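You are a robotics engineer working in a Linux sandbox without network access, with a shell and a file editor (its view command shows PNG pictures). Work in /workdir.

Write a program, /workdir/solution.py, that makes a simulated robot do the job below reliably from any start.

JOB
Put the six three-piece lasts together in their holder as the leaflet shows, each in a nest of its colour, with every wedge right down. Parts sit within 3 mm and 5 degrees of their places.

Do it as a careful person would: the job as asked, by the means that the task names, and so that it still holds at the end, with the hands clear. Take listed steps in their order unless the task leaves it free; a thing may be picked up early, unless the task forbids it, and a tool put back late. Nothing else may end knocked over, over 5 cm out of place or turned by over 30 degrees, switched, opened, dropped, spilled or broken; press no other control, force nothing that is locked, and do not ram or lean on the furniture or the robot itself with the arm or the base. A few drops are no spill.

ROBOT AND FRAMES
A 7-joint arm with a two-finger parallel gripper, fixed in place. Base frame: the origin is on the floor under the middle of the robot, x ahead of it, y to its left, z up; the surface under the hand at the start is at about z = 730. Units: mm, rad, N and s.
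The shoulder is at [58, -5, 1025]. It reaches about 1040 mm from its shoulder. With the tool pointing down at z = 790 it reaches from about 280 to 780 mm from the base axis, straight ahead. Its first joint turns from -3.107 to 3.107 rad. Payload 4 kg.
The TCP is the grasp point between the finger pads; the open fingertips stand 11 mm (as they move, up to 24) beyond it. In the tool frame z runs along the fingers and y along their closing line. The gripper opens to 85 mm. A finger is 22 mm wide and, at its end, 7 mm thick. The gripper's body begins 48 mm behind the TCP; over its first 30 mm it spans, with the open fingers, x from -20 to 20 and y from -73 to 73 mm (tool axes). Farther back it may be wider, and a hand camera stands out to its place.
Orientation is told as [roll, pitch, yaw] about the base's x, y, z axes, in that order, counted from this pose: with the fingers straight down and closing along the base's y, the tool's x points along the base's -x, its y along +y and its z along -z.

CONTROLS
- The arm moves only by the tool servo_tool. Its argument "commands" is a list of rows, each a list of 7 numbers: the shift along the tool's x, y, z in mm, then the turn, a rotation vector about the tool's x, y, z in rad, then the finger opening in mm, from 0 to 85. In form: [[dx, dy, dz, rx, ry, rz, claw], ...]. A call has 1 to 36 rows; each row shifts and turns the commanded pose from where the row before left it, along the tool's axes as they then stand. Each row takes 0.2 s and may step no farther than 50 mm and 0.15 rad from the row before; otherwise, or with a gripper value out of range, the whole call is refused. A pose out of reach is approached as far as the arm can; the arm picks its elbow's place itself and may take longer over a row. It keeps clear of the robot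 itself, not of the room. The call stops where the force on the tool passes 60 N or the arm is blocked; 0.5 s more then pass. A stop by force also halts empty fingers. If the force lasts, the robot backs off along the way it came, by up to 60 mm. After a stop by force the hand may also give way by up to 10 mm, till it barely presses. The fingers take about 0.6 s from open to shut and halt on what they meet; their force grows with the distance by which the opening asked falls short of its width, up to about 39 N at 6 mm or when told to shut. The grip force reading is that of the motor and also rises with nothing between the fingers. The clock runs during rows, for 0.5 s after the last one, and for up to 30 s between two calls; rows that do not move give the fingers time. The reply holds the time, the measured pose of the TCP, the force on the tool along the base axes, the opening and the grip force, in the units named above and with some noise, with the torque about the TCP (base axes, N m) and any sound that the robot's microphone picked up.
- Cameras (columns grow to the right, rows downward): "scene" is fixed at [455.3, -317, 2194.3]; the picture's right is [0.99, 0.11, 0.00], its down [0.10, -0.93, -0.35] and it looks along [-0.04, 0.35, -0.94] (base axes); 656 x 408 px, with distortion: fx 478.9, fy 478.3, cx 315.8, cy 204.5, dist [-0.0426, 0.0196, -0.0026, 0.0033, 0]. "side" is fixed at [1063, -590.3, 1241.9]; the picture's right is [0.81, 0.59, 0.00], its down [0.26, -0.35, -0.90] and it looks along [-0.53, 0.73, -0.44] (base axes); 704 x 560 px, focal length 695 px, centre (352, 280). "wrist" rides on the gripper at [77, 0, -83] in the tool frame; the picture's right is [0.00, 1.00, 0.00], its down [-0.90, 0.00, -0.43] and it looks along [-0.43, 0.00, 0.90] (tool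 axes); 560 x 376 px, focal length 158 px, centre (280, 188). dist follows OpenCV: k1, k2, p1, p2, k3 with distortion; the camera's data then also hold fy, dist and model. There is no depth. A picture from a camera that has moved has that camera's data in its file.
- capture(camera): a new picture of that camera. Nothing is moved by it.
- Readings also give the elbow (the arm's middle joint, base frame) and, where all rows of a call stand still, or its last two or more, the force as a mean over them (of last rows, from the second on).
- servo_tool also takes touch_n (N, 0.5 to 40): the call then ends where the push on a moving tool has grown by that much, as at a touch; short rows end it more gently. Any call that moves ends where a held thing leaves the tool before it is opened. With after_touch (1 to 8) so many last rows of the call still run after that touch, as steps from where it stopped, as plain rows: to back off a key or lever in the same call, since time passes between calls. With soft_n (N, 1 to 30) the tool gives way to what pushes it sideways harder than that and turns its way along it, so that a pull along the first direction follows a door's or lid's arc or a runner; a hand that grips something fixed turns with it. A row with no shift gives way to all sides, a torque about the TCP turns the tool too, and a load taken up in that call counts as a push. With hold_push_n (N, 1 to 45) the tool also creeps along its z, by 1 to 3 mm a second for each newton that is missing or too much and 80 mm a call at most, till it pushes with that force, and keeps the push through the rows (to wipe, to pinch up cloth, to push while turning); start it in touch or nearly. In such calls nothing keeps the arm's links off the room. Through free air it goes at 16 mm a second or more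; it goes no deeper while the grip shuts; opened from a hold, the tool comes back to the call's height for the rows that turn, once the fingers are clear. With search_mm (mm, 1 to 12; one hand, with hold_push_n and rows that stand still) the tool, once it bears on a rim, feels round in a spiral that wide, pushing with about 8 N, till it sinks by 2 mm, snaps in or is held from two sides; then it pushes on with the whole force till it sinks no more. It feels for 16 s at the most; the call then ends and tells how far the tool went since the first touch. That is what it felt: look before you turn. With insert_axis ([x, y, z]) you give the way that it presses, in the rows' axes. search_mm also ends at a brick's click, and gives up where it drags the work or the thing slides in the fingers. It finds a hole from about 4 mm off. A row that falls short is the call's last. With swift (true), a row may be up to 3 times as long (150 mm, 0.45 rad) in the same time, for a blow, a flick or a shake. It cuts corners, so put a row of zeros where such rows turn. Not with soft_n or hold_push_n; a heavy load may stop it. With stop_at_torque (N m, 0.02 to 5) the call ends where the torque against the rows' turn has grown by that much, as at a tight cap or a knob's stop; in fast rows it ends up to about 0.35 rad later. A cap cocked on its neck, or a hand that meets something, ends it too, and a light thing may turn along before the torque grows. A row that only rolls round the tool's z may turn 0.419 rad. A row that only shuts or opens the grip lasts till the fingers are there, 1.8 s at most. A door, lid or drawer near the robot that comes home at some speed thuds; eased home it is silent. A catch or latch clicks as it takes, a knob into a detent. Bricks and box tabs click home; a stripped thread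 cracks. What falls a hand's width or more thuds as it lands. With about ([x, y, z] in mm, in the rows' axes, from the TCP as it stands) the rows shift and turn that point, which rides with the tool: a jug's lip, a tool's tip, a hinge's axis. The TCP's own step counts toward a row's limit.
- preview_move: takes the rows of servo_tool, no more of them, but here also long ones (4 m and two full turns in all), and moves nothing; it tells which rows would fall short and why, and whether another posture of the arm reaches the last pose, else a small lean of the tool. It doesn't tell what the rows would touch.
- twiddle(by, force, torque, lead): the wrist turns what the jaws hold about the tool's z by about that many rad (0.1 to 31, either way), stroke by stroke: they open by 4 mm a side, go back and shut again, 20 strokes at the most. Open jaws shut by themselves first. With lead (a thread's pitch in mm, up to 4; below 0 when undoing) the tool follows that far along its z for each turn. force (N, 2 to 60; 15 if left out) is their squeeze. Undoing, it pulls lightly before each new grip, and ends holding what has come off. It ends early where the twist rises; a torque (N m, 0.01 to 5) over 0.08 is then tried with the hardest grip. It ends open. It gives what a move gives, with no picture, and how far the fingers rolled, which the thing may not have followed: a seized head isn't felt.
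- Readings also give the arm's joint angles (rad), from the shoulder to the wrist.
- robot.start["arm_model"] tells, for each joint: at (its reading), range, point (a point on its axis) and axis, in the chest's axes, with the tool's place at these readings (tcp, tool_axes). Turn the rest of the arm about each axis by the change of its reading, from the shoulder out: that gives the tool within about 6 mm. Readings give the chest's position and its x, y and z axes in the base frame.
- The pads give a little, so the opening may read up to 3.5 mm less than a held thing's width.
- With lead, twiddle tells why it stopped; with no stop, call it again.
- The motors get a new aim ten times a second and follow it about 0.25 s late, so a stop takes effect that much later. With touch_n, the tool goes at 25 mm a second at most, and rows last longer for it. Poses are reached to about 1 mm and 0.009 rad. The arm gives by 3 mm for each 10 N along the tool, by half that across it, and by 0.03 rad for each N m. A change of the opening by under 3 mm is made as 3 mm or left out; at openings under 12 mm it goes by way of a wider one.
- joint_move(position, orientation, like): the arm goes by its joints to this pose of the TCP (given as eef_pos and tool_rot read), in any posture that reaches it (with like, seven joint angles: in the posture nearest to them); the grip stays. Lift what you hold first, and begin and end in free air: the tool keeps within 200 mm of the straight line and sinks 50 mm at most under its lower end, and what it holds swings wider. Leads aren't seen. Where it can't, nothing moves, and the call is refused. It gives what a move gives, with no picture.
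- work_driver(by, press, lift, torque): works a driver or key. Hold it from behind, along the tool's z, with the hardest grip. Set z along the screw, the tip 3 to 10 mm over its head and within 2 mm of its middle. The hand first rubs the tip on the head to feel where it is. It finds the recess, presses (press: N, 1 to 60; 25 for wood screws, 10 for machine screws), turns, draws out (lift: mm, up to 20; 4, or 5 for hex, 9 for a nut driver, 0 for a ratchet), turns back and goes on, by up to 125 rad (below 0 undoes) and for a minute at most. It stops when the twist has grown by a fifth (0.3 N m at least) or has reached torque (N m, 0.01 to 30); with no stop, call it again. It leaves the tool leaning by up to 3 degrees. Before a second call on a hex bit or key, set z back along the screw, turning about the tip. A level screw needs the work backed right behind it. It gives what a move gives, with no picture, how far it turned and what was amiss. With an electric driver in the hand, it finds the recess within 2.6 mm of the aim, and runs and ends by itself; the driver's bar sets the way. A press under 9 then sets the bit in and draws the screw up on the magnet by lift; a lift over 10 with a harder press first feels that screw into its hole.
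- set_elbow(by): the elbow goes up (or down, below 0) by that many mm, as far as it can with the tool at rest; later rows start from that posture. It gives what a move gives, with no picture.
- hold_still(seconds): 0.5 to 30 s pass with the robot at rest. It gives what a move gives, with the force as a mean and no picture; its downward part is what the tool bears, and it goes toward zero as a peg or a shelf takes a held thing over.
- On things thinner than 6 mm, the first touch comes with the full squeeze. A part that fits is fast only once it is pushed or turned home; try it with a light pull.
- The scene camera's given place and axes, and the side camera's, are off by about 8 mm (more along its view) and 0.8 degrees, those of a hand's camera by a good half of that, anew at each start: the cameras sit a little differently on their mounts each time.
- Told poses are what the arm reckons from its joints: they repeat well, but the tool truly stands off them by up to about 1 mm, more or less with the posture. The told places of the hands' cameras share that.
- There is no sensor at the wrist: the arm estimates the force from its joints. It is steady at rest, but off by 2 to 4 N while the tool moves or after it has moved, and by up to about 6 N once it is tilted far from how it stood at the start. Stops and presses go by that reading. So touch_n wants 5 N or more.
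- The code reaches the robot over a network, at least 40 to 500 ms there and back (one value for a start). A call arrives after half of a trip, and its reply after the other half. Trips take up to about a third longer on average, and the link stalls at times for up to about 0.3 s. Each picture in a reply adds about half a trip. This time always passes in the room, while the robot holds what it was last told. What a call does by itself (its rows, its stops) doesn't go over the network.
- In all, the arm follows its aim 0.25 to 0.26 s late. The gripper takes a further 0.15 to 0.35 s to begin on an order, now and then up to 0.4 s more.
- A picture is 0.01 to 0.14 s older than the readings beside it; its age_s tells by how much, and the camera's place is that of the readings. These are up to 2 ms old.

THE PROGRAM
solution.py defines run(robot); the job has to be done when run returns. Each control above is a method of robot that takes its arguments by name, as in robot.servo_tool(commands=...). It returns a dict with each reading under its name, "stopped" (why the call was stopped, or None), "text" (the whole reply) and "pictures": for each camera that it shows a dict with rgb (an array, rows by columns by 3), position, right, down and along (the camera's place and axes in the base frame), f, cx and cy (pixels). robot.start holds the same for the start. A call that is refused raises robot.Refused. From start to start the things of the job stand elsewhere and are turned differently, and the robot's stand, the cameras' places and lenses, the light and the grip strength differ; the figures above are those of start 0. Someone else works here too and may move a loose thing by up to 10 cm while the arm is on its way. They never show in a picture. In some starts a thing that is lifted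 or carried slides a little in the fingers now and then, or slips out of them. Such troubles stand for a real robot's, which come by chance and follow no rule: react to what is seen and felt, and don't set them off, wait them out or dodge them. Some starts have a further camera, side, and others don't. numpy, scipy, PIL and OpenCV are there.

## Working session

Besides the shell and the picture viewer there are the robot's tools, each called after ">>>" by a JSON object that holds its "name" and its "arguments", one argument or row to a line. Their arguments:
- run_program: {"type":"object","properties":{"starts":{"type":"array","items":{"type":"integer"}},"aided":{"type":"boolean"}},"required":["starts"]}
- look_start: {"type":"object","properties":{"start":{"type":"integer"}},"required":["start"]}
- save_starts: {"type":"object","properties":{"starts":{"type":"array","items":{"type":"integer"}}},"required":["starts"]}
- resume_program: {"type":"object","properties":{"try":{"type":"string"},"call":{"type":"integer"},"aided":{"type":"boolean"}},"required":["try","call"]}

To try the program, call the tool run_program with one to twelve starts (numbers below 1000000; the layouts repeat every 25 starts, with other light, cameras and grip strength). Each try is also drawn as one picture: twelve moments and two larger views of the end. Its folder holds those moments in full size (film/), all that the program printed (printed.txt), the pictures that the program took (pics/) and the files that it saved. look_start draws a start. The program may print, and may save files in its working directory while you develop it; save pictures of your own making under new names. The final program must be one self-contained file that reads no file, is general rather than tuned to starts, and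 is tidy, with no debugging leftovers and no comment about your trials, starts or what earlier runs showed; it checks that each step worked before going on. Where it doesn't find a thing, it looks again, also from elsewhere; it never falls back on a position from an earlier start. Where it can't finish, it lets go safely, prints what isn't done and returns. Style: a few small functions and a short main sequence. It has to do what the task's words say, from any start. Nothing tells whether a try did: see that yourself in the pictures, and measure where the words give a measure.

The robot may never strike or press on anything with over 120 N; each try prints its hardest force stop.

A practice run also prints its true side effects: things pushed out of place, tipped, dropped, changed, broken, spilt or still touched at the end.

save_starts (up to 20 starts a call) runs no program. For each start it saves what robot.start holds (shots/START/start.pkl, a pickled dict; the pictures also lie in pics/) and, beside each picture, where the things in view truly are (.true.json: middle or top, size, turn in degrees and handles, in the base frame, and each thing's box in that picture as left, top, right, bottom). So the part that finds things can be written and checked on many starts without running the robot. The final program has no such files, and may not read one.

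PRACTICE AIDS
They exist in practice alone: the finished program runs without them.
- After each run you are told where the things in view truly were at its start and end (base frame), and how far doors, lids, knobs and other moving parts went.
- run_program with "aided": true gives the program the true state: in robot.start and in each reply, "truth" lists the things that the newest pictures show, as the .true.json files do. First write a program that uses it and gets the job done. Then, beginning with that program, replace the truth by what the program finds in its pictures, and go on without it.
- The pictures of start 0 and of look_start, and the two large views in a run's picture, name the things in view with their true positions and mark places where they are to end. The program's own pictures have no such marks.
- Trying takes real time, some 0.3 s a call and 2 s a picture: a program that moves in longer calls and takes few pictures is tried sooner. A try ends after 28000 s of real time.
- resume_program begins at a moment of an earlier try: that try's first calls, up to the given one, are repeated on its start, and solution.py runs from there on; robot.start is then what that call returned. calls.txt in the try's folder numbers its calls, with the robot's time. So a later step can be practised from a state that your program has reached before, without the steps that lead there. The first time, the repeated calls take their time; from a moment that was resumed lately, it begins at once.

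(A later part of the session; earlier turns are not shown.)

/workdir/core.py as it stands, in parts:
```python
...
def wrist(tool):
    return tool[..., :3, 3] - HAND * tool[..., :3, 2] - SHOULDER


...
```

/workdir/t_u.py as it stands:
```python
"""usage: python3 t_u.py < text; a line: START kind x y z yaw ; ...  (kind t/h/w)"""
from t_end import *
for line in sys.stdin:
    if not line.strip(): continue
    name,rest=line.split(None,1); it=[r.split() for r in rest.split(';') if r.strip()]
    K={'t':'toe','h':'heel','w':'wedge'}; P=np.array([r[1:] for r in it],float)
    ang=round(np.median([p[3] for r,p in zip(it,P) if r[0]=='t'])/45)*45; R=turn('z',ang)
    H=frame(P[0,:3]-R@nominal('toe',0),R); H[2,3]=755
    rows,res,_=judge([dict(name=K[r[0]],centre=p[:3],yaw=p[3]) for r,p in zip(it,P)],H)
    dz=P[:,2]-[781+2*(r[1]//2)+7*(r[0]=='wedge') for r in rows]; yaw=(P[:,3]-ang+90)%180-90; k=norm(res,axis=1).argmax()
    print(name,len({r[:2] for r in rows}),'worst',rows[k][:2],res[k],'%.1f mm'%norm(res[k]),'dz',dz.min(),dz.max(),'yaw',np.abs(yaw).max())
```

View /workdir/runs/039_start311/film.png

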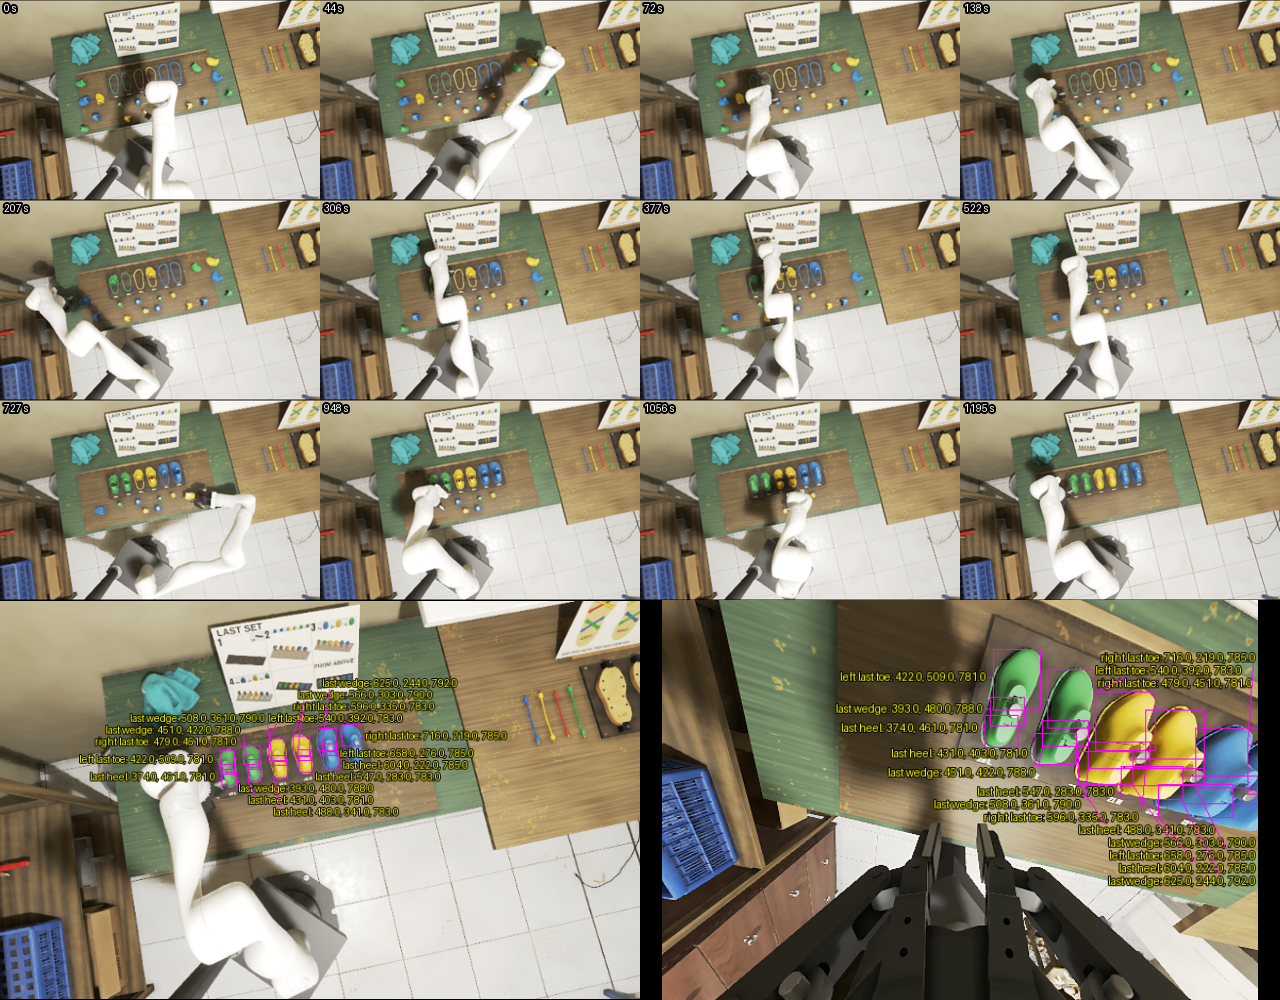

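>>> {"name": "run_program", "arguments": {
  "starts": [312,313,314,315,316,317]
}}

```text
start 312: the program ran to its end; ended at 794 s after 519 calls; force stops 0; side effects: none; picture: runs/040_start312/film.png
truly, at the start (base frame, mm): left last toe middle [295.0, 504.0, 765.0], turned -21.0 degrees; last heel middle [880.0, -77.0, 765.0], turned 103.0 degrees; last wedge middle [566.0, 113.0, 772.0], turned -45.0 degrees; right last toe middle [866.0, 75.0, 765.0], turned -47.0 degrees; last heel middle [212.0, 411.0, 765.0], turned -160.0 degrees; last wedge middle [402.0, 300.0, 772.0], turned 45.0 degrees; left last toe middle [955.0, -20.0, 767.0], turned 156.0 degrees; last heel middle [295.0, 229.0, 767.0], turned 16.0 degrees; last wedge middle [433.0, 115.0, 774.0], turned 116.0 degrees; right last toe middle [128.0, 502.0, 758.0], turned 144.0 degrees; last heel middle [564.0, 2.0, 767.0], turned -93.0 degrees; last wedge middle [646.0, 60.0, 774.0], turned 117.0 degrees; left last toe middle [905.0, -176.0, 760.0], turned -133.0 degrees; last heel middle [339.0, 578.0, 769.0], turned 134.0 degrees; last wedge middle [495.0, 92.0, 776.0], turned -41.0 degrees; right last toe middle [352.0, 438.0, 769.0], turned 125.0 degrees
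truly, at the end (base frame, mm): left last toe middle [492.0, 438.0, 781.0], turned -45.0 degrees; last heel middle [444.0, 391.0, 781.0], turned -45.0 degrees; last wedge middle [463.0, 410.0, 788.0], turned -45.0 degrees; right last toe middle [549.0, 380.0, 781.0], turned -45.0 degrees; last heel middle [503.0, 332.0, 781.0], turned -44.0 degrees; last wedge middle [521.0, 351.0, 788.0], turned 135.0 degrees; left last toe middle [611.0, 322.0, 783.0], turned -45.0 degrees; last heel middle [560.0, 270.0, 783.0], turned -44.0 degrees; last wedge middle [580.0, 291.0, 790.0], turned 135.0 degrees; right last toe middle [669.0, 264.0, 783.0], turned -45.0 degrees; last heel middle [618.0, 213.0, 783.0], turned -45.0 degrees; last wedge middle [638.0, 233.0, 790.0], turned 135.0 degrees; left last toe middle [730.0, 206.0, 785.0], turned -44.0 degrees; last heel middle [675.0, 151.0, 785.0], turned -45.0 degrees; last wedge middle [697.0, 173.0, 792.0], turned -45.0 degrees; right last toe middle [788.0, 148.0, 785.0], turned -44.0 degrees
All six lasts are in their nests.

start 313: the program ran to its end; ended at 841 s after 563 calls; force stops 0; side effects: none; picture: runs/040_start313/film.png
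truly, at the start (base frame, mm): left last toe middle [310.0, 648.0, 765.0], turned -177.0 degrees; last heel middle [785.0, -101.0, 765.0], turned 173.0 degrees; last wedge middle [530.0, 148.0, 772.0], turned -45.0 degrees; right last toe middle [882.0, -135.0, 756.0], turned -117.0 degrees; last heel middle [177.0, 572.0, 756.0], turned 78.0 degrees; last wedge middle [337.0, 292.0, 772.0], turned -167.0 degrees; left last toe middle [871.0, -10.0, 767.0], turned -30.0 degrees; last heel middle [256.0, 267.0, 767.0], turned -22.0 degrees; last wedge middle [403.0, 184.0, 774.0], turned -50.0 degrees; right last toe middle [134.0, 451.0, 767.0], turned -180.0 degrees; last heel middle [715.0, -184.0, 767.0], turned 48.0 degrees; last wedge middle [583.0, 95.0, 774.0], turned -48.0 degrees; left last toe middle [744.0, 21.0, 769.0], turned -46.0 degrees; last heel middle [171.0, 360.0, 769.0], turned -37.0 degrees; last wedge middle [474.0, 114.0, 776.0], turned -69.0 degrees; right last toe middle [396.0, 567.0, 769.0], turned -42.0 degrees
truly, at the end (base frame, mm): left last toe middle [457.0, 473.0, 781.0], turned -46.0 degrees; last heel middle [409.0, 426.0, 781.0], turned -45.0 degrees; last wedge middle [428.0, 445.0, 788.0], turned -45.0 degrees; right last toe middle [515.0, 416.0, 781.0], turned -45.0 degrees; last heel middle [467.0, 367.0, 781.0], turned -45.0 degrees; last wedge middle [486.0, 386.0, 788.0], turned 135.0 degrees; left last toe middle [576.0, 357.0, 783.0], turned -44.0 degrees; last heel middle [583.0, 249.0, 783.0], turned -45.0 degrees; last wedge middle [544.0, 327.0, 790.0], turned -44.0 degrees; right last toe middle [633.0, 300.0, 783.0], turned -45.0 degrees; last heel middle [524.0, 306.0, 783.0], turned -44.0 degrees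; last wedge middle [603.0, 269.0, 790.0], turned -45.0 degrees; left last toe middle [695.0, 241.0, 785.0], turned -45.0 degrees; last heel middle [641.0, 188.0, 785.0], turned -45.0 degrees; last wedge middle [720.0, 149.0, 792.0], turned -44.0 degrees; right last toe middle [752.0, 182.0, 785.0], turned -45.0 degrees
All six lasts are in their nests.

start 314: the program ran to its end; ended at 793 s after 526 calls; force stops 0; side effects: none; picture: runs/040_start314/film.png
truly, at the start (base frame, mm): left last toe middle [715.0, 309.0, 765.0], turned -87.0 degrees; last heel middle [687.0, -606.0, 756.0], turned -44.0 degrees; last wedge middle [495.0, -194.0, 772.0], turned 179.0 degrees; right last toe middle [715.0, -409.0, 765.0], turned -92.0 degrees; last heel middle [586.0, 326.0, 765.0], turned -85.0 degrees; last wedge middle [553.0, 72.0, 772.0], turned -156.0 degrees; left last toe middle [558.0, -419.0, 767.0], turned -163.0 degrees; last heel middle [423.0, 41.0, 767.0], turned -124.0 degrees; last wedge middle [465.0, -55.0, 774.0], turned -95.0 degrees; right last toe middle [538.0, 225.0, 767.0], turned 6.0 degrees; last heel middle [496.0, -325.0, 767.0], turned -88.0 degrees; last wedge middle [510.0, -266.0, 774.0], turned -129.0 degrees; left last toe middle [580.0, -610.0, 760.0], turned 76.0 degrees; last heel middle [498.0, 320.0, 769.0], turned -68.0 degrees; last wedge middle [433.0, -164.0, 776.0], turned 70.0 degrees; right last toe middle [652.0, 218.0, 769.0], turned 77.0 degrees
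truly, at the end (base frame, mm): left last toe middle [708.0, 112.0, 781.0], turned -90.0 degrees; last heel middle [641.0, 112.0, 781.0], turned -90.0 degrees; last wedge middle [668.0, 112.0, 788.0], turned -90.0 degrees; right last toe middle [708.0, 30.0, 781.0], turned -89.0 degrees; last heel middle [641.0, 29.0, 781.0], turned -89.0 degrees; last wedge middle [668.0, 29.0, 788.0], turned -89.0 degrees; left last toe middle [710.0, -54.0, 783.0], turned -90.0 degrees; last heel middle [638.0, -137.0, 783.0], turned -90.0 degrees; last wedge middle [666.0, -54.0, 790.0], turned -89.0 degrees; right last toe middle [710.0, -136.0, 783.0], turned -90.0 degrees; last heel middle [637.0, -54.0, 783.0], turned -90.0 degrees; last wedge middle [666.0, -137.0, 790.0], turned -90.0 degrees; left last toe middle [711.0, -221.0, 785.0], turned -90.0 degrees; last heel middle [635.0, -304.0, 785.0], turned -88.0 degrees; last wedge middle [665.0, -220.0, 792.0], turned 90.0 degrees; right last toe middle [712.0, -301.0, 785.0], turned -89.0 degrees
The yellow right toe was not moved as planned: things are not where they were.
All six lasts are in their nests.

start 315: the program ran to its end; ended at 777 s after 518 calls; force stops 0; side effects: none; picture: runs/040_start315/film.png
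truly, at the start (base frame, mm): left last toe middle [249.0, 628.0, 756.0], turned 25.0 degrees; last heel middle [871.0, -177.0, 756.0], turned -165.0 degrees; last wedge middle [571.0, 131.0, 772.0], turned -15.0 degrees; right last toe middle [866.0, 75.0, 765.0], turned -47.0 degrees; last heel middle [315.0, 559.0, 765.0], turned 54.0 degrees; last wedge middle [429.0, 273.0, 772.0], turned -155.0 degrees; left last toe middle [964.0, -39.0, 763.0], turned 105.0 degrees; last heel middle [319.0, 280.0, 767.0], turned 7.0 degrees; last wedge middle [438.0, 148.0, 774.0], turned -50.0 degrees; right last toe middle [330.0, 444.0, 767.0], turned -53.0 degrees; last heel middle [661.0, 15.0, 767.0], turned -90.0 degrees; last wedge middle [633.0, 80.0, 774.0], turned 128.0 degrees; left last toe middle [703.0, -83.0, 769.0], turned 21.0 degrees; last heel middle [263.0, 374.0, 769.0], turned -30.0 degrees; last wedge middle [467.0, 86.0, 776.0], turned -26.0 degrees; right last toe middle [417.0, 571.0, 769.0], turned -147.0 degrees
truly, at the end (base frame, mm): left last toe middle [492.0, 438.0, 781.0], turned -45.0 degrees; last heel middle [445.0, 391.0, 781.0], turned -46.0 degrees; last wedge middle [522.0, 351.0, 788.0], turned -45.0 degrees; right last toe middle [550.0, 380.0, 781.0], turned -45.0 degrees; last heel middle [503.0, 332.0, 781.0], turned -45.0 degrees; last wedge middle [464.0, 410.0, 788.0], turned 135.0 degrees; left last toe middle [611.0, 322.0, 783.0], turned -44.0 degrees; last heel middle [618.0, 213.0, 783.0], turned -44.0 degrees; last wedge middle [639.0, 233.0, 790.0], turned -44.0 degrees; right last toe middle [669.0, 265.0, 783.0], turned -44.0 degrees; last heel middle [559.0, 271.0, 783.0], turned -43.0 degrees; last wedge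 middle [579.0, 291.0, 790.0], turned 136.0 degrees; left last toe middle [730.0, 205.0, 785.0], turned -45.0 degrees; last heel middle [732.0, 93.0, 785.0], turned -45.0 degrees; last wedge middle [754.0, 115.0, 792.0], turned -45.0 degrees; right last toe middle [786.0, 147.0, 785.0], turned -45.0 degrees
All six lasts are in their nests.

start 316: the program ran to its end; ended at 883 s after 604 calls; force stops 0; side effects: none; picture: runs/040_start316/film.png
truly, at the start (base frame, mm): left last toe middle [295.0, 542.0, 761.0], turned 54.0 degrees; last heel middle [974.0, -20.0, 765.0], turned 170.0 degrees; last wedge middle [612.0, 85.0, 772.0], turned -159.0 degrees; right last toe middle [820.0, -48.0, 765.0], turned 44.0 degrees; last heel middle [299.0, 372.0, 765.0], turned -6.0 degrees; last wedge middle [442.0, 237.0, 772.0], turned -46.0 degrees; left last toe middle [953.0, -127.0, 763.0], turned -78.0 degrees; last heel middle [345.0, 176.0, 767.0], turned -111.0 degrees; last wedge middle [479.0, 92.0, 774.0], turned 111.0 degrees; right last toe middle [380.0, 410.0, 767.0], turned -40.0 degrees; last heel middle [724.0, -57.0, 767.0], turned 18.0 degrees; last wedge middle [629.0, -16.0, 774.0], turned 129.0 degrees; left last toe middle [877.0, -247.0, 760.0], turned -120.0 degrees; last heel middle [226.0, 431.0, 769.0], turned -28.0 degrees; last wedge middle [530.0, 56.0, 776.0], turned -41.0 degrees; right last toe middle [467.0, 497.0, 769.0], turned -42.0 degrees
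truly, at the end (base frame, mm): left last toe middle [528.0, 402.0, 781.0], turned -45.0 degrees; last heel middle [480.0, 355.0, 781.0], turned -45.0 degrees; last wedge middle [557.0, 316.0, 788.0], turned -45.0 degrees; right last toe middle [585.0, 345.0, 781.0], turned -45.0 degrees; last heel middle [539.0, 297.0, 781.0], turned -44.0 degrees; last wedge middle [499.0, 374.0, 788.0], turned -45.0 degrees; left last toe middle [647.0, 286.0, 783.0], turned -46.0 degrees; last heel middle [653.0, 176.0, 783.0], turned -46.0 degrees; last wedge middle [616.0, 256.0, 790.0], turned 135.0 degrees; right last toe middle [703.0, 227.0, 783.0], turned -46.0 degrees; last heel middle [596.0, 236.0, 783.0], turned -45.0 degrees; last wedge middle [673.0, 196.0, 790.0], turned 134.0 degrees; left last toe middle [765.0, 170.0, 785.0], turned -45.0 degrees; last heel middle [710.0, 116.0, 785.0], turned -44.0 degrees; last wedge middle [731.0, 138.0, 792.0], turned -45.0 degrees; right last toe middle [821.0, 112.0, 785.0], turned -45.0 degrees
The green heel was not moved as planned: it is not seen where it was set down.
The blue left toe was not moved as planned: it is not seen where it was set down.
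All six lasts are in their nests.

start 317: the program ran to its end; ended at 863 s after 497 calls; force stops 0; side effects: none; picture: runs/040_start317/film.png
truly, at the start (base frame, mm): left last toe middle [322.0, 548.0, 765.0], turned -42.0 degrees; last heel middle [752.0, -168.0, 765.0], turned 37.0 degrees; last wedge middle [549.0, 68.0, 772.0], turned -154.0 degrees; right last toe middle [848.0, 10.0, 765.0], turned -15.0 degrees; last heel middle [176.0, 539.0, 756.0], turned -95.0 degrees; last wedge middle [347.0, 247.0, 772.0], turned 133.0 degrees; left last toe middle [926.0, -76.0, 764.0], turned 22.0 degrees; last heel middle [284.0, 303.0, 767.0], turned -90.0 degrees; last wedge middle [414.0, 110.0, 774.0], turned 176.0 degrees; right last toe middle [232.0, 631.0, 758.0], turned -63.0 degrees; last heel middle [555.0, -56.0, 767.0], turned -115.0 degrees; last wedge middle [583.0, 25.0, 774.0], turned -48.0 degrees; left last toe middle [744.0, -49.0, 769.0], turned -46.0 degrees; last heel middle [178.0, 382.0, 769.0], turned -28.0 degrees; last wedge middle [460.0, 57.0, 776.0], turned -41.0 degrees; right last toe middle [396.0, 497.0, 769.0], turned -42.0 degrees
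truly, at the end (base frame, mm): left last toe middle [457.0, 403.0, 781.0], turned -46.0 degrees; last heel middle [409.0, 356.0, 781.0], turned -45.0 degrees; last wedge middle [487.0, 316.0, 788.0], turned -44.0 degrees; right last toe middle [515.0, 345.0, 781.0], turned -44.0 degrees; last heel middle [469.0, 296.0, 781.0], turned -44.0 degrees; last wedge middle [427.0, 375.0, 788.0], turned 135.0 degrees; left last toe middle [576.0, 286.0, 783.0], turned -45.0 degrees; last heel middle [583.0, 178.0, 783.0], turned -45.0 degrees; last wedge middle [544.0, 256.0, 790.0], turned 135.0 degrees; right last toe middle [633.0, 229.0, 783.0], turned -45.0 degrees; last heel middle [524.0, 235.0, 783.0], turned -45.0 degrees; last wedge middle [603.0, 198.0, 790.0], turned -45.0 degrees; left last toe middle [695.0, 170.0, 785.0], turned -45.0 degrees; last heel middle [698.0, 58.0, 785.0], turned -45.0 degrees; last wedge middle [662.0, 138.0, 792.0], turned -46.0 degrees; right last toe middle [752.0, 113.0, 785.0], turned -45.0 degrees
All six lasts are in their nests.
```

```bash
cd /workdir; export OMP_NUM_THREADS=1 OPENBLAS_NUM_THREADS=1; cat > e3.txt <<'E'
312 t 492 438 781 -45;h 444 391 781 -45;w 463 410 788 -45;t 549 380 781 -45;h 503 332 781 -44;w 521 351 788 135;t 611 322 783 -45;h 560 270 783 -44;w 580 291 790 135;t 669 264 783 -45;h 618 213 783 -45;w 638 233 790 135;t 730 206 785 -44;h 675 151 785 -45;w 697 173 792 -45;t 788 148 785 -44
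313 t 457 473 781 -46;h 409 426 781 -45;w 428 445 788 -45;t 515 416 781 -45;h 467 367 781 -45;w 486 386 788 135;t 576 357 783 -44;h 583 249 783 -45;w 544 327 790 -44;t 633 300 783 -45;h 524 306 783 -44;w 603 269 790 -45;t 695 241 785 -45;h 641 188 785 -45;w 720 149 792 -44;t 752 182 785 -45
314 t 708 112 781 -90;h 641 112 781 -90;w 668 112 788 -90;t 708 30 781 -89;h 641 29 781 -89;w 668 29 788 -89;t 710 -54 783 -90;h 638 -137 783 -90;w 666 -54 790 -89;t 710 -136 783 -90;h 637 -54 783 -90;w 666 -137 790 -90;t 711 -221 785 -90;h 635 -304 785 -88;w 665 -220 792 90;t 712 -301 785 -89
315 t 492 438 781 -45;h 445 391 781 -46;w 522 351 788 -45;t 550 380 781 -45;h 503 332 781 -45;w 464 410 788 135;t 611 322 783 -44;h 618 213 783 -44;w 639 233 790 -44;t 669 265 783 -44;h 559 271 783 -43;w 579 291 790 136;t 730 205 785 -45;h 732 93 785 -45;w 754 115 792 -45;t 786 147 785 -45
316 t 528 402 781 -45;h 480 355 781 -45;w 557 316 788 -45;t 585 345 781 -45;h 539 297 781 -44;w 499 374 788 -45;t 647 286 783 -46;h 653 176 783 -46;w 616 256 790 135;t 703 227 783 -46;h 596 236 783 -45;w 673 196 790 134;t 765 170 785 -45;h 710 116 785 -44;w 731 138 792 -45;t 821 112 785 -45
317 t 457 403 781 -46;h 409 356 781 -45;w 487 316 788 -44;t 515 345 781 -44;h 469 296 781 -44;w 427 375 788 135;t 576 286 783 -45;h 583 178 783 -45;w 544 256 790 135;t 633 229 783 -45;h 524 235 783 -45;w 603 198 790 -45;t 695 170 785 -45;h 698 58 785 -45;w 662 138 792 -46;t 752 113 785 -45
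E
python3 t_u.py < e3.txt; cat e3.txt >> ends.txt
cat > t_m.py <<'E'
import cv2,glob,sys,numpy as np
ims=[]
for d in sorted(sum([glob.glob(f'runs/{p}*') for p in sys.argv[1:]],[])):
    f=sorted(glob.glob(d+'/pics/*wrist.png'),key=lambda s:int(s.split('/')[-1].split('_')[0]))[-4]
    im=cv2.imread(f)[20:250,70:490].copy(); cv2.putText(im,d[-3:],(4,20),0,.7,(255,0,255),2); ims.append(im)
while len(ims)%3: ims.append(ims[0]*0)
cv2.imwrite('v/a.png',np.vstack([np.hstack(ims[i:i+3]) for i in range(0,len(ims),3)]))
E
python3 t_m.py 039 040
```

```text
312 16 worst ('heel', 2) [ 1.34 -0.77] 1.5 mm dz 0.0 0.0 yaw 1.0
313 16 worst ('heel', 4) [0.29 1.69] 1.7 mm dz 0.0 0.0 yaw 1.0
314 16 worst ('toe', 5) [-1.73  1.55] 2.3 mm dz 0.0 0.0 yaw 2.0
315 16 worst ('toe', 3) [-0.79  1.99] 2.1 mm dz 0.0 0.0 yaw 2.0
316 16 worst ('toe', 2) [1.13 1.29] 1.7 mm dz 0.0 0.0 yaw 1.0
317 16 worst ('heel', 1) [1.75 0.57] 1.8 mm dz 0.0 0.0 yaw 1.0
```

View /workdir/v/a.png

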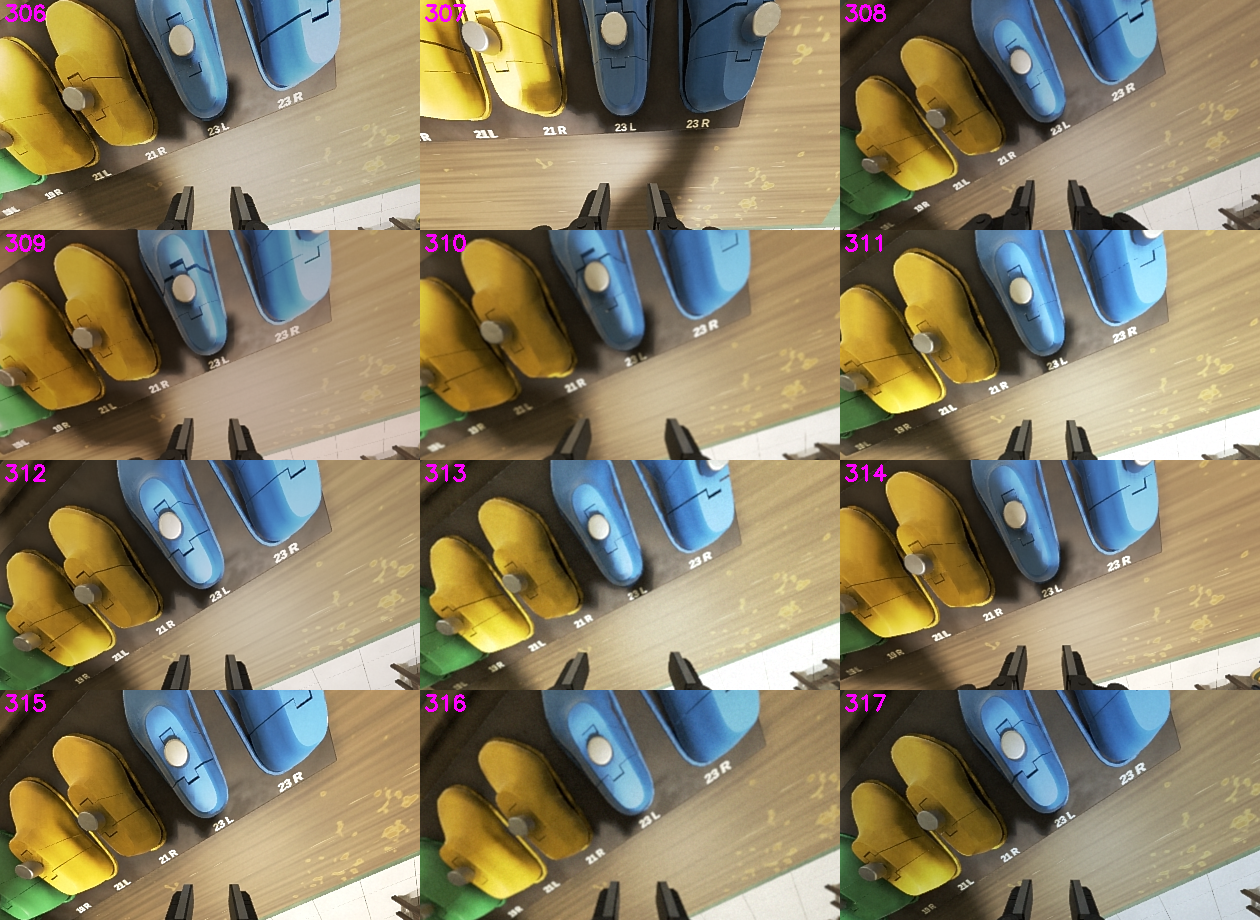

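```bash
cd /workdir && md5sum solution.py final.py && wc -l solution.py && grep -nE "open\(|pickle|truth|imwrite|\.save\(|NOTE|TODO" solution.py; cat t_u.py; cat t_m.py; sed -n 1,60p solution.py
```

```text
996cfb0b40646f4c43a3952375d4c168  solution.py
996cfb0b40646f4c43a3952375d4c168  final.py
1526 solution.py
"""usage: python3 t_u.py < text; a line: START kind x y z yaw ; ...  (kind t/h/w)"""
from t_end import *
for line in sys.stdin:
    if not line.strip(): continue
    name,rest=line.split(None,1); it=[r.split() for r in rest.split(';') if r.strip()]
    K={'t':'toe','h':'heel','w':'wedge'}; P=np.array([r[1:] for r in it],float)
    ang=round(np.median([p[3] for r,p in zip(it,P) if r[0]=='t'])/45)*45; R=turn('z',ang)
    H=frame(P[0,:3]-R@nominal('toe',0),R); H[2,3]=755
    rows,res,_=judge([dict(name=K[r[0]],centre=p[:3],yaw=p[3]) for r,p in zip(it,P)],H)
    dz=P[:,2]-[781+2*(r[1]//2)+7*(r[0]=='wedge') for r in rows]; yaw=(P[:,3]-ang+90)%180-90; k=norm(res,axis=1).argmax()
    print(name,len({r[:2] for r in rows}),'worst',rows[k][:2],res[k],'%.1f mm'%norm(res[k]),'dz',dz.min(),dz.max(),'yaw',np.abs(yaw).max())
import cv2,glob,sys,numpy as np
ims=[]
for d in sorted(sum([glob.glob(f'runs/{p}*') for p in sys.argv[1:]],[])):
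    f=sorted(glob.glob(d+'/pics/*wrist.png'),key=lambda s:int(s.split('/')[-1].split('_')[0]))[-4]
    im=cv2.imread(f)[20:250,70:490].copy(); cv2.putText(im,d[-3:],(4,20),0,.7,(255,0,255),2); ims.append(im)
while len(ims)%3: ims.append(ims[0]*0)
cv2.imwrite('v/a.png',np.vstack([np.hstack(ims[i:i+3]) for i in range(0,len(ims),3)]))
"""Puts six three-piece lasts together in their holder: the toes, then the heels, then the wedges.

Poses are 4x4 matrices in the base frame, in mm. The three pieces of a last share one frame:
its origin lies on the sole under the wedge, y points to the toe and z up.
"""
from collections import Counter
from contextlib import suppress
from dataclasses import dataclass
from functools import cache, cached_property, partial
from itertools import islice, product
from operator import attrgetter

import cv2
import numpy as np
from numpy.linalg import inv, norm
from scipy import ndimage
from scipy.interpolate import CubicSpline
from scipy.spatial import ConvexHull, cKDTree
from scipy.spatial.transform import Rotation

COLOURS = ("green", "yellow", "blue")
UP = np.array([0.0, 0.0, 1.0])


class Trouble(Exception):
    """A step did not work out."""


# ---------------------------------------------------------------- poses

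def unit(v):
    return v / (norm(v, axis=-1, keepdims=True) + 1e-12)


def cross(a, b):
    """Like numpy's, but much quicker on small arrays."""
    return a[..., [1, 2, 0]] * b[..., [2, 0, 1]] - a[..., [2, 0, 1]] * b[..., [1, 2, 0]]


def turn(axes, degrees):
    return Rotation.from_euler(axes, degrees, degrees=True).as_matrix()


def frame(place=(0, 0, 0), axes=np.eye(3)):
    pose = np.eye(4)
    pose[:3, :3], pose[:3, 3] = axes, place
    return pose


def carry(pose, points):
    return points @ pose[:3, :3].T + pose[:3, 3]


def nudge(step, about=np.zeros(3)):
    """The motion that turns by the rotation vector step[3:] about a point and shifts by step[:3]."""
    axes = Rotation.from_rotvec(step[3:]).as_matrix()
    return frame(about + step[:3] - axes @ about, axes)


def swing(start, goal):
```

>>> {"name": "run_program", "arguments": {
  "starts": [318,319,320,321,322,323,324]
}}

```text
start 318: the program ran to its end; ended at 988 s after 566 calls; force stops 0; side effects: none; picture: runs/041_start318/film.png
truly, at the start (base frame, mm): left last toe middle [331.0, 662.0, 765.0], turned -172.0 degrees; last heel middle [829.0, -102.0, 756.0], turned -63.0 degrees; last wedge middle [601.0, 219.0, 772.0], turned -45.0 degrees; right last toe middle [882.0, 163.0, 765.0], turned 165.0 degrees; last heel middle [194.0, 579.0, 759.0], turned -171.0 degrees; last wedge middle [403.0, 411.0, 772.0], turned 158.0 degrees; left last toe middle [978.0, 12.0, 758.0], turned -111.0 degrees; last heel middle [340.0, 382.0, 767.0], turned 165.0 degrees; last wedge middle [452.0, 252.0, 774.0], turned -18.0 degrees; right last toe middle [221.0, 445.0, 767.0], turned -158.0 degrees; last heel middle [722.0, 109.0, 767.0], turned 137.0 degrees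; last wedge middle [651.0, 121.0, 774.0], turned -23.0 degrees; left last toe middle [807.0, 58.0, 769.0], turned 19.0 degrees; last heel middle [318.0, 457.0, 769.0], turned 142.0 degrees; last wedge middle [530.0, 198.0, 776.0], turned -41.0 degrees; right last toe middle [383.0, 537.0, 769.0], turned -53.0 degrees
truly, at the end (base frame, mm): left last toe middle [528.0, 544.0, 781.0], turned -46.0 degrees; last heel middle [539.0, 439.0, 781.0], turned -44.0 degrees; last wedge middle [558.0, 457.0, 788.0], turned -44.0 degrees; right last toe middle [585.0, 486.0, 781.0], turned -44.0 degrees; last heel middle [479.0, 498.0, 781.0], turned -46.0 degrees; last wedge middle [498.0, 517.0, 788.0], turned 134.0 degrees; left last toe middle [647.0, 428.0, 783.0], turned -44.0 degrees; last heel middle [596.0, 377.0, 783.0], turned -45.0 degrees; last wedge middle [674.0, 339.0, 790.0], turned -45.0 degrees; right last toe middle [704.0, 371.0, 783.0], turned -45.0 degrees; last heel middle [654.0, 319.0, 783.0], turned -45.0 degrees; last wedge middle [616.0, 397.0, 790.0], turned -45.0 degrees; left last toe middle [765.0, 311.0, 785.0], turned -46.0 degrees; last heel middle [768.0, 199.0, 785.0], turned -45.0 degrees; last wedge middle [790.0, 220.0, 792.0], turned -45.0 degrees; right last toe middle [822.0, 254.0, 785.0], turned -45.0 degrees
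All six lasts are in their nests.

start 319: the program ran to its end; ended at 923 s after 606 calls; force stops 0; side effects: none; picture: runs/041_start319/film.png
truly, at the start (base frame, mm): left last toe middle [172.0, 383.0, 765.0], turned 80.0 degrees; last heel middle [834.0, -180.0, 765.0], turned 70.0 degrees; last wedge middle [601.0, 78.0, 772.0], turned -45.0 degrees; right last toe middle [901.0, 39.0, 765.0], turned -47.0 degrees; last heel middle [346.0, 630.0, 756.0], turned 20.0 degrees; last wedge middle [410.0, 213.0, 772.0], turned -172.0 degrees; left last toe middle [935.0, -104.0, 767.0], turned 149.0 degrees; last heel middle [292.0, 266.0, 767.0], turned 142.0 degrees; last wedge middle [448.0, 92.0, 774.0], turned -71.0 degrees; right last toe middle [316.0, 410.0, 767.0], turned -2.0 degrees; last heel middle [688.0, -116.0, 767.0], turned -4.0 degrees; last wedge middle [687.0, 15.0, 774.0], turned -179.0 degrees; left last toe middle [815.0, -49.0, 769.0], turned -46.0 degrees; last heel middle [207.0, 529.0, 760.0], turned -10.0 degrees; last wedge middle [522.0, 34.0, 776.0], turned -142.0 degrees; right last toe middle [467.0, 497.0, 769.0], turned -42.0 degrees
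truly, at the end (base frame, mm): left last toe middle [527.0, 403.0, 781.0], turned -48.0 degrees; last heel middle [478.0, 355.0, 781.0], turned -45.0 degrees; last wedge middle [497.0, 374.0, 788.0], turned -44.0 degrees; right last toe middle [585.0, 345.0, 781.0], turned -44.0 degrees; last heel middle [538.0, 297.0, 781.0], turned -45.0 degrees; last wedge middle [557.0, 316.0, 788.0], turned 135.0 degrees; left last toe middle [646.0, 287.0, 783.0], turned -45.0 degrees; last heel middle [595.0, 235.0, 783.0], turned -44.0 degrees; last wedge middle [615.0, 256.0, 790.0], turned -44.0 degrees; right last toe middle [703.0, 229.0, 783.0], turned -46.0 degrees; last heel middle [652.0, 178.0, 783.0], turned -44.0 degrees; last wedge middle [673.0, 198.0, 790.0], turned 135.0 degrees; left last toe middle [765.0, 171.0, 785.0], turned -45.0 degrees; last heel middle [769.0, 56.0, 785.0], turned -45.0 degrees; last wedge middle [790.0, 78.0, 792.0], turned -43.0 degrees; right last toe middle [821.0, 112.0, 785.0], turned -43.0 degrees
All six lasts are in their nests.

start 320: the program ran to its end; ended at 851 s after 536 calls; force stops 0; side effects: none; picture: runs/041_start320/film.png
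truly, at the start (base frame, mm): left last toe middle [194.0, 646.0, 756.0], turned 104.0 degrees; last heel middle [909.0, 29.0, 765.0], turned 68.0 degrees; last wedge middle [520.0, 109.0, 772.0], turned -48.0 degrees; right last toe middle [795.0, 75.0, 765.0], turned -47.0 degrees; last heel middle [189.0, 530.0, 765.0], turned -8.0 degrees; last wedge middle [336.0, 272.0, 772.0], turned -46.0 degrees; left last toe middle [908.0, -106.0, 758.0], turned -179.0 degrees; last heel middle [252.0, 276.0, 767.0], turned 108.0 degrees; last wedge middle [368.0, 148.0, 774.0], turned -50.0 degrees; right last toe middle [274.0, 445.0, 767.0], turned -40.0 degrees; last heel middle [580.0, -65.0, 767.0], turned 117.0 degrees; last wedge middle [585.0, 34.0, 774.0], turned -67.0 degrees; left last toe middle [755.0, -31.0, 769.0], turned 69.0 degrees; last heel middle [197.0, 319.0, 769.0], turned -20.0 degrees; last wedge middle [390.0, 70.0, 776.0], turned -138.0 degrees; right last toe middle [310.0, 558.0, 769.0], turned 63.0 degrees
truly, at the end (base frame, mm): left last toe middle [420.0, 438.0, 781.0], turned -44.0 degrees; last heel middle [372.0, 389.0, 781.0], turned -45.0 degrees; last wedge middle [392.0, 409.0, 788.0], turned -44.0 degrees; right last toe middle [479.0, 380.0, 781.0], turned -45.0 degrees; last heel middle [431.0, 334.0, 781.0], turned -46.0 degrees; last wedge middle [450.0, 352.0, 788.0], turned -46.0 degrees; left last toe middle [540.0, 321.0, 783.0], turned -44.0 degrees; last heel middle [489.0, 271.0, 783.0], turned -45.0 degrees; last wedge middle [568.0, 233.0, 790.0], turned -44.0 degrees; right last toe middle [598.0, 264.0, 783.0], turned -45.0 degrees; last heel middle [547.0, 213.0, 783.0], turned -44.0 degrees; last wedge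 middle [509.0, 291.0, 790.0], turned -44.0 degrees; left last toe middle [658.0, 206.0, 785.0], turned -45.0 degrees; last heel middle [603.0, 152.0, 785.0], turned -47.0 degrees; last wedge middle [625.0, 173.0, 792.0], turned -47.0 degrees; right last toe middle [717.0, 148.0, 785.0], turned -45.0 degrees
All six lasts are in their nests.

start 321: the program ran to its end; ended at 1133 s after 686 calls; force stops 0; side effects: none; picture: runs/041_start321/film.png
truly, at the start (base frame, mm): left last toe middle [340.0, 679.0, 765.0], turned 121.0 degrees; last heel middle [956.0, 61.0, 756.0], turned 126.0 degrees; last wedge middle [530.0, 219.0, 772.0], turned -45.0 degrees; right last toe middle [831.0, -24.0, 762.0], turned 174.0 degrees; last heel middle [69.0, 579.0, 756.0], turned 98.0 degrees; last wedge middle [353.0, 349.0, 772.0], turned 81.0 degrees; left last toe middle [820.0, 116.0, 767.0], turned 129.0 degrees; last heel middle [280.0, 324.0, 767.0], turned -43.0 degrees; last wedge middle [403.0, 254.0, 774.0], turned -50.0 degrees; right last toe middle [309.0, 551.0, 767.0], turned -40.0 degrees; last heel middle [554.0, 107.0, 767.0], turned 136.0 degrees; last wedge middle [583.0, 166.0, 774.0], turned -48.0 degrees; left last toe middle [731.0, 58.0, 769.0], turned 38.0 degrees; last heel middle [207.0, 539.0, 769.0], turned -140.0 degrees; last wedge middle [460.0, 198.0, 776.0], turned -41.0 degrees; right last toe middle [241.0, 635.0, 769.0], turned -155.0 degrees
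truly, at the end (base frame, mm): left last toe middle [456.0, 544.0, 781.0], turned -44.0 degrees; last heel middle [468.0, 439.0, 781.0], turned -44.0 degrees; last wedge middle [487.0, 457.0, 788.0], turned -44.0 degrees; right last toe middle [515.0, 486.0, 781.0], turned -44.0 degrees; last heel middle [409.0, 496.0, 781.0], turned -44.0 degrees; last wedge middle [428.0, 515.0, 788.0], turned 136.0 degrees; left last toe middle [576.0, 428.0, 783.0], turned -45.0 degrees; last heel middle [525.0, 377.0, 783.0], turned -45.0 degrees; last wedge middle [603.0, 338.0, 790.0], turned -45.0 degrees; right last toe middle [633.0, 370.0, 783.0], turned -45.0 degrees; last heel middle [582.0, 317.0, 783.0], turned -44.0 degrees; last wedge middle [545.0, 398.0, 790.0], turned -45.0 degrees; left last toe middle [695.0, 312.0, 785.0], turned -44.0 degrees; last heel middle [697.0, 199.0, 785.0], turned -45.0 degrees; last wedge middle [719.0, 220.0, 792.0], turned -46.0 degrees; right last toe middle [752.0, 253.0, 785.0], turned -46.0 degrees
The yellow right toe was not moved as planned: it slipped.
The blue right toe was not moved as planned: it slipped.
The green right toe was not moved as planned: it slipped.
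All six lasts are in their nests.

start 322: the program ran to its end; ended at 950 s after 590 calls; force stops 0; side effects: none; picture: runs/041_start322/film.png
truly, at the start (base frame, mm): left last toe middle [147.0, 689.0, 756.0], turned 36.0 degrees; last heel middle [652.0, 33.0, 765.0], turned 32.0 degrees; last wedge middle [520.0, 160.0, 772.0], turned 150.0 degrees; right last toe middle [732.0, 78.0, 765.0], turned -132.0 degrees; last heel middle [195.0, 442.0, 765.0], turned -167.0 degrees; last wedge middle [371.0, 378.0, 772.0], turned -46.0 degrees; left last toe middle [870.0, 77.0, 767.0], turned 175.0 degrees; last heel middle [317.0, 349.0, 767.0], turned -22.0 degrees; last wedge middle [403.0, 254.0, 774.0], turned -50.0 degrees; right last toe middle [251.0, 501.0, 767.0], turned 20.0 degrees; last heel middle [616.0, 86.0, 767.0], turned -43.0 degrees; last wedge middle [613.0, 162.0, 774.0], turned -124.0 degrees; left last toe middle [798.0, -131.0, 760.0], turned 108.0 degrees; last heel middle [108.0, 503.0, 769.0], turned -164.0 degrees; last wedge middle [460.0, 198.0, 776.0], turned -41.0 degrees; right last toe middle [396.0, 638.0, 769.0], turned -42.0 degrees
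truly, at the end (base frame, mm): left last toe middle [457.0, 544.0, 781.0], turned -45.0 degrees; last heel middle [466.0, 438.0, 781.0], turned -49.0 degrees; last wedge middle [427.0, 515.0, 788.0], turned 134.0 degrees; right last toe middle [515.0, 486.0, 781.0], turned -43.0 degrees; last heel middle [407.0, 496.0, 781.0], turned -45.0 degrees; last wedge middle [487.0, 457.0, 788.0], turned -44.0 degrees; left last toe middle [575.0, 428.0, 783.0], turned -47.0 degrees; last heel middle [522.0, 378.0, 783.0], turned -46.0 degrees; last wedge middle [543.0, 398.0, 790.0], turned -47.0 degrees; right last toe middle [633.0, 371.0, 783.0], turned -45.0 degrees; last heel middle [583.0, 320.0, 783.0], turned -45.0 degrees; last wedge middle [603.0, 340.0, 790.0], turned -45.0 degrees; left last toe middle [695.0, 312.0, 785.0], turned -46.0 degrees; last heel middle [641.0, 257.0, 785.0], turned -44.0 degrees; last wedge middle [719.0, 221.0, 792.0], turned -46.0 degrees; right last toe middle [752.0, 253.0, 785.0], turned -46.0 degrees
The green heel was not moved as planned: it slipped.
All six lasts are in their nests.

start 323: the program ran to its end; ended at 1224 s after 672 calls; force stops 0; side effects: tl yellow left heel on the floor; picture: runs/041_start323/film.png
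truly, at the start (base frame, mm): left last toe middle [292.0, 680.0, 760.0], turned -55.0 degrees; last heel middle [733.0, -112.0, 765.0], turned 91.0 degrees; last wedge middle [555.0, 152.0, 772.0], turned 6.0 degrees; right last toe middle [917.0, -79.0, 756.0], turned 70.0 degrees; last heel middle [121.0, 551.0, 756.0], turned -113.0 degrees; last wedge middle [372.0, 339.0, 772.0], turned 116.0 degrees; left last toe middle [982.0, -7.0, 758.0], turned -66.0 degrees; last heel middle [258.0, 293.0, 767.0], turned -71.0 degrees; last wedge middle [403.0, 184.0, 774.0], turned -50.0 degrees; right last toe middle [251.0, 435.0, 767.0], turned -1.0 degrees; last heel middle [498.0, 74.0, 767.0], turned -9.0 degrees; last wedge middle [590.0, 21.0, 774.0], turned -34.0 degrees; left last toe middle [826.0, 10.0, 769.0], turned 18.0 degrees; last heel middle [79.0, 509.0, 751.0], turned 33.0 degrees; last wedge middle [460.0, 127.0, 776.0], turned -41.0 degrees; right last toe middle [329.0, 513.0, 769.0], turned -50.0 degrees
truly, at the end (base frame, mm): left last toe middle [457.0, 473.0, 781.0], turned -46.0 degrees; last heel middle [408.0, 426.0, 781.0], turned -44.0 degrees; last wedge middle [555.0, 152.0, 772.0], turned 6.0 degrees; right last toe middle [514.0, 416.0, 781.0], turned -45.0 degrees; last heel middle [468.0, 368.0, 781.0], turned -45.0 degrees; last wedge middle [372.0, 339.0, 772.0], turned 116.0 degrees; left last toe middle [575.0, 356.0, 783.0], turned -45.0 degrees; last heel middle [-656.0, 119.0, 18.0], turned 143.0 degrees; last wedge middle [403.0, 184.0, 774.0], turned -50.0 degrees; right last toe middle [632.0, 298.0, 783.0], turned -45.0 degrees; last heel middle [583.0, 248.0, 783.0], turned -44.0 degrees; last wedge middle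 [590.0, 21.0, 774.0], turned -34.0 degrees; left last toe middle [694.0, 240.0, 785.0], turned -46.0 degrees; last heel middle [639.0, 187.0, 785.0], turned -45.0 degrees; last wedge middle [460.0, 127.0, 776.0], turned -41.0 degrees; right last toe middle [752.0, 183.0, 785.0], turned -45.0 degrees
The yellow right toe was not moved as planned: it slipped.
The blue right toe was not moved as planned: things are not where they were.
The green left toe was not moved as planned: it slipped.
The yellow left toe was not moved as planned: it slipped.
The blue left toe was not moved as planned: things are not where they were.
The yellow heel was not moved as planned: it slipped.
The blue heel was not moved as planned: it is not seen where it was set down.
Stopped, as a piece cannot be found or taken. Not done: yellow heel in nest 3, green wedge in nest 1, green wedge in nest 2, yellow wedge in nest 3, yellow wedge in nest 4, blue wedge in nest 5, blue wedge in nest 6.

start 324: the program ran to its end; ended at 1046 s after 531 calls; force stops 0; side effects: none; picture: runs/041_start324/film.png
truly, at the start (base frame, mm): left last toe middle [261.0, 599.0, 765.0], turned -94.0 degrees; last heel middle [997.0, 3.0, 756.0], turned 39.0 degrees; last wedge middle [551.0, 134.0, 772.0], turned -71.0 degrees; right last toe middle [834.0, -31.0, 765.0], turned -69.0 degrees; last heel middle [204.0, 669.0, 756.0], turned -7.0 degrees; last wedge middle [371.0, 308.0, 772.0], turned -46.0 degrees; left last toe middle [846.0, 126.0, 767.0], turned 157.0 degrees; last heel middle [264.0, 259.0, 767.0], turned -25.0 degrees; last wedge middle [403.0, 184.0, 774.0], turned -50.0 degrees; right last toe middle [281.0, 444.0, 767.0], turned 117.0 degrees; last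 heel middle [575.0, -47.0, 767.0], turned 138.0 degrees; last wedge middle [583.0, 73.0, 774.0], turned -134.0 degrees; left last toe middle [744.0, 21.0, 769.0], turned -46.0 degrees; last heel middle [137.0, 423.0, 769.0], turned -109.0 degrees; last wedge middle [442.0, 90.0, 776.0], turned 67.0 degrees; right last toe middle [396.0, 567.0, 769.0], turned -42.0 degrees
truly, at the end (base frame, mm): left last toe middle [457.0, 473.0, 781.0], turned -44.0 degrees; last heel middle [409.0, 427.0, 781.0], turned -46.0 degrees; last wedge middle [486.0, 387.0, 788.0], turned -46.0 degrees; right last toe middle [515.0, 416.0, 781.0], turned -45.0 degrees; last heel middle [467.0, 367.0, 781.0], turned -45.0 degrees; last wedge middle [428.0, 445.0, 788.0], turned -46.0 degrees; left last toe middle [576.0, 357.0, 783.0], turned -45.0 degrees; last heel middle [583.0, 249.0, 783.0], turned -45.0 degrees; last wedge middle [545.0, 328.0, 790.0], turned -45.0 degrees; right last toe middle [634.0, 300.0, 783.0], turned -44.0 degrees; last heel middle [524.0, 308.0, 783.0], turned -45.0 degrees; last wedge middle [604.0, 269.0, 790.0], turned -44.0 degrees; left last toe middle [695.0, 241.0, 785.0], turned -45.0 degrees; last heel middle [700.0, 128.0, 785.0], turned -45.0 degrees; last wedge middle [662.0, 209.0, 792.0], turned 135.0 degrees; right last toe middle [752.0, 183.0, 785.0], turned -45.0 degrees
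All six lasts are in their nests.
```

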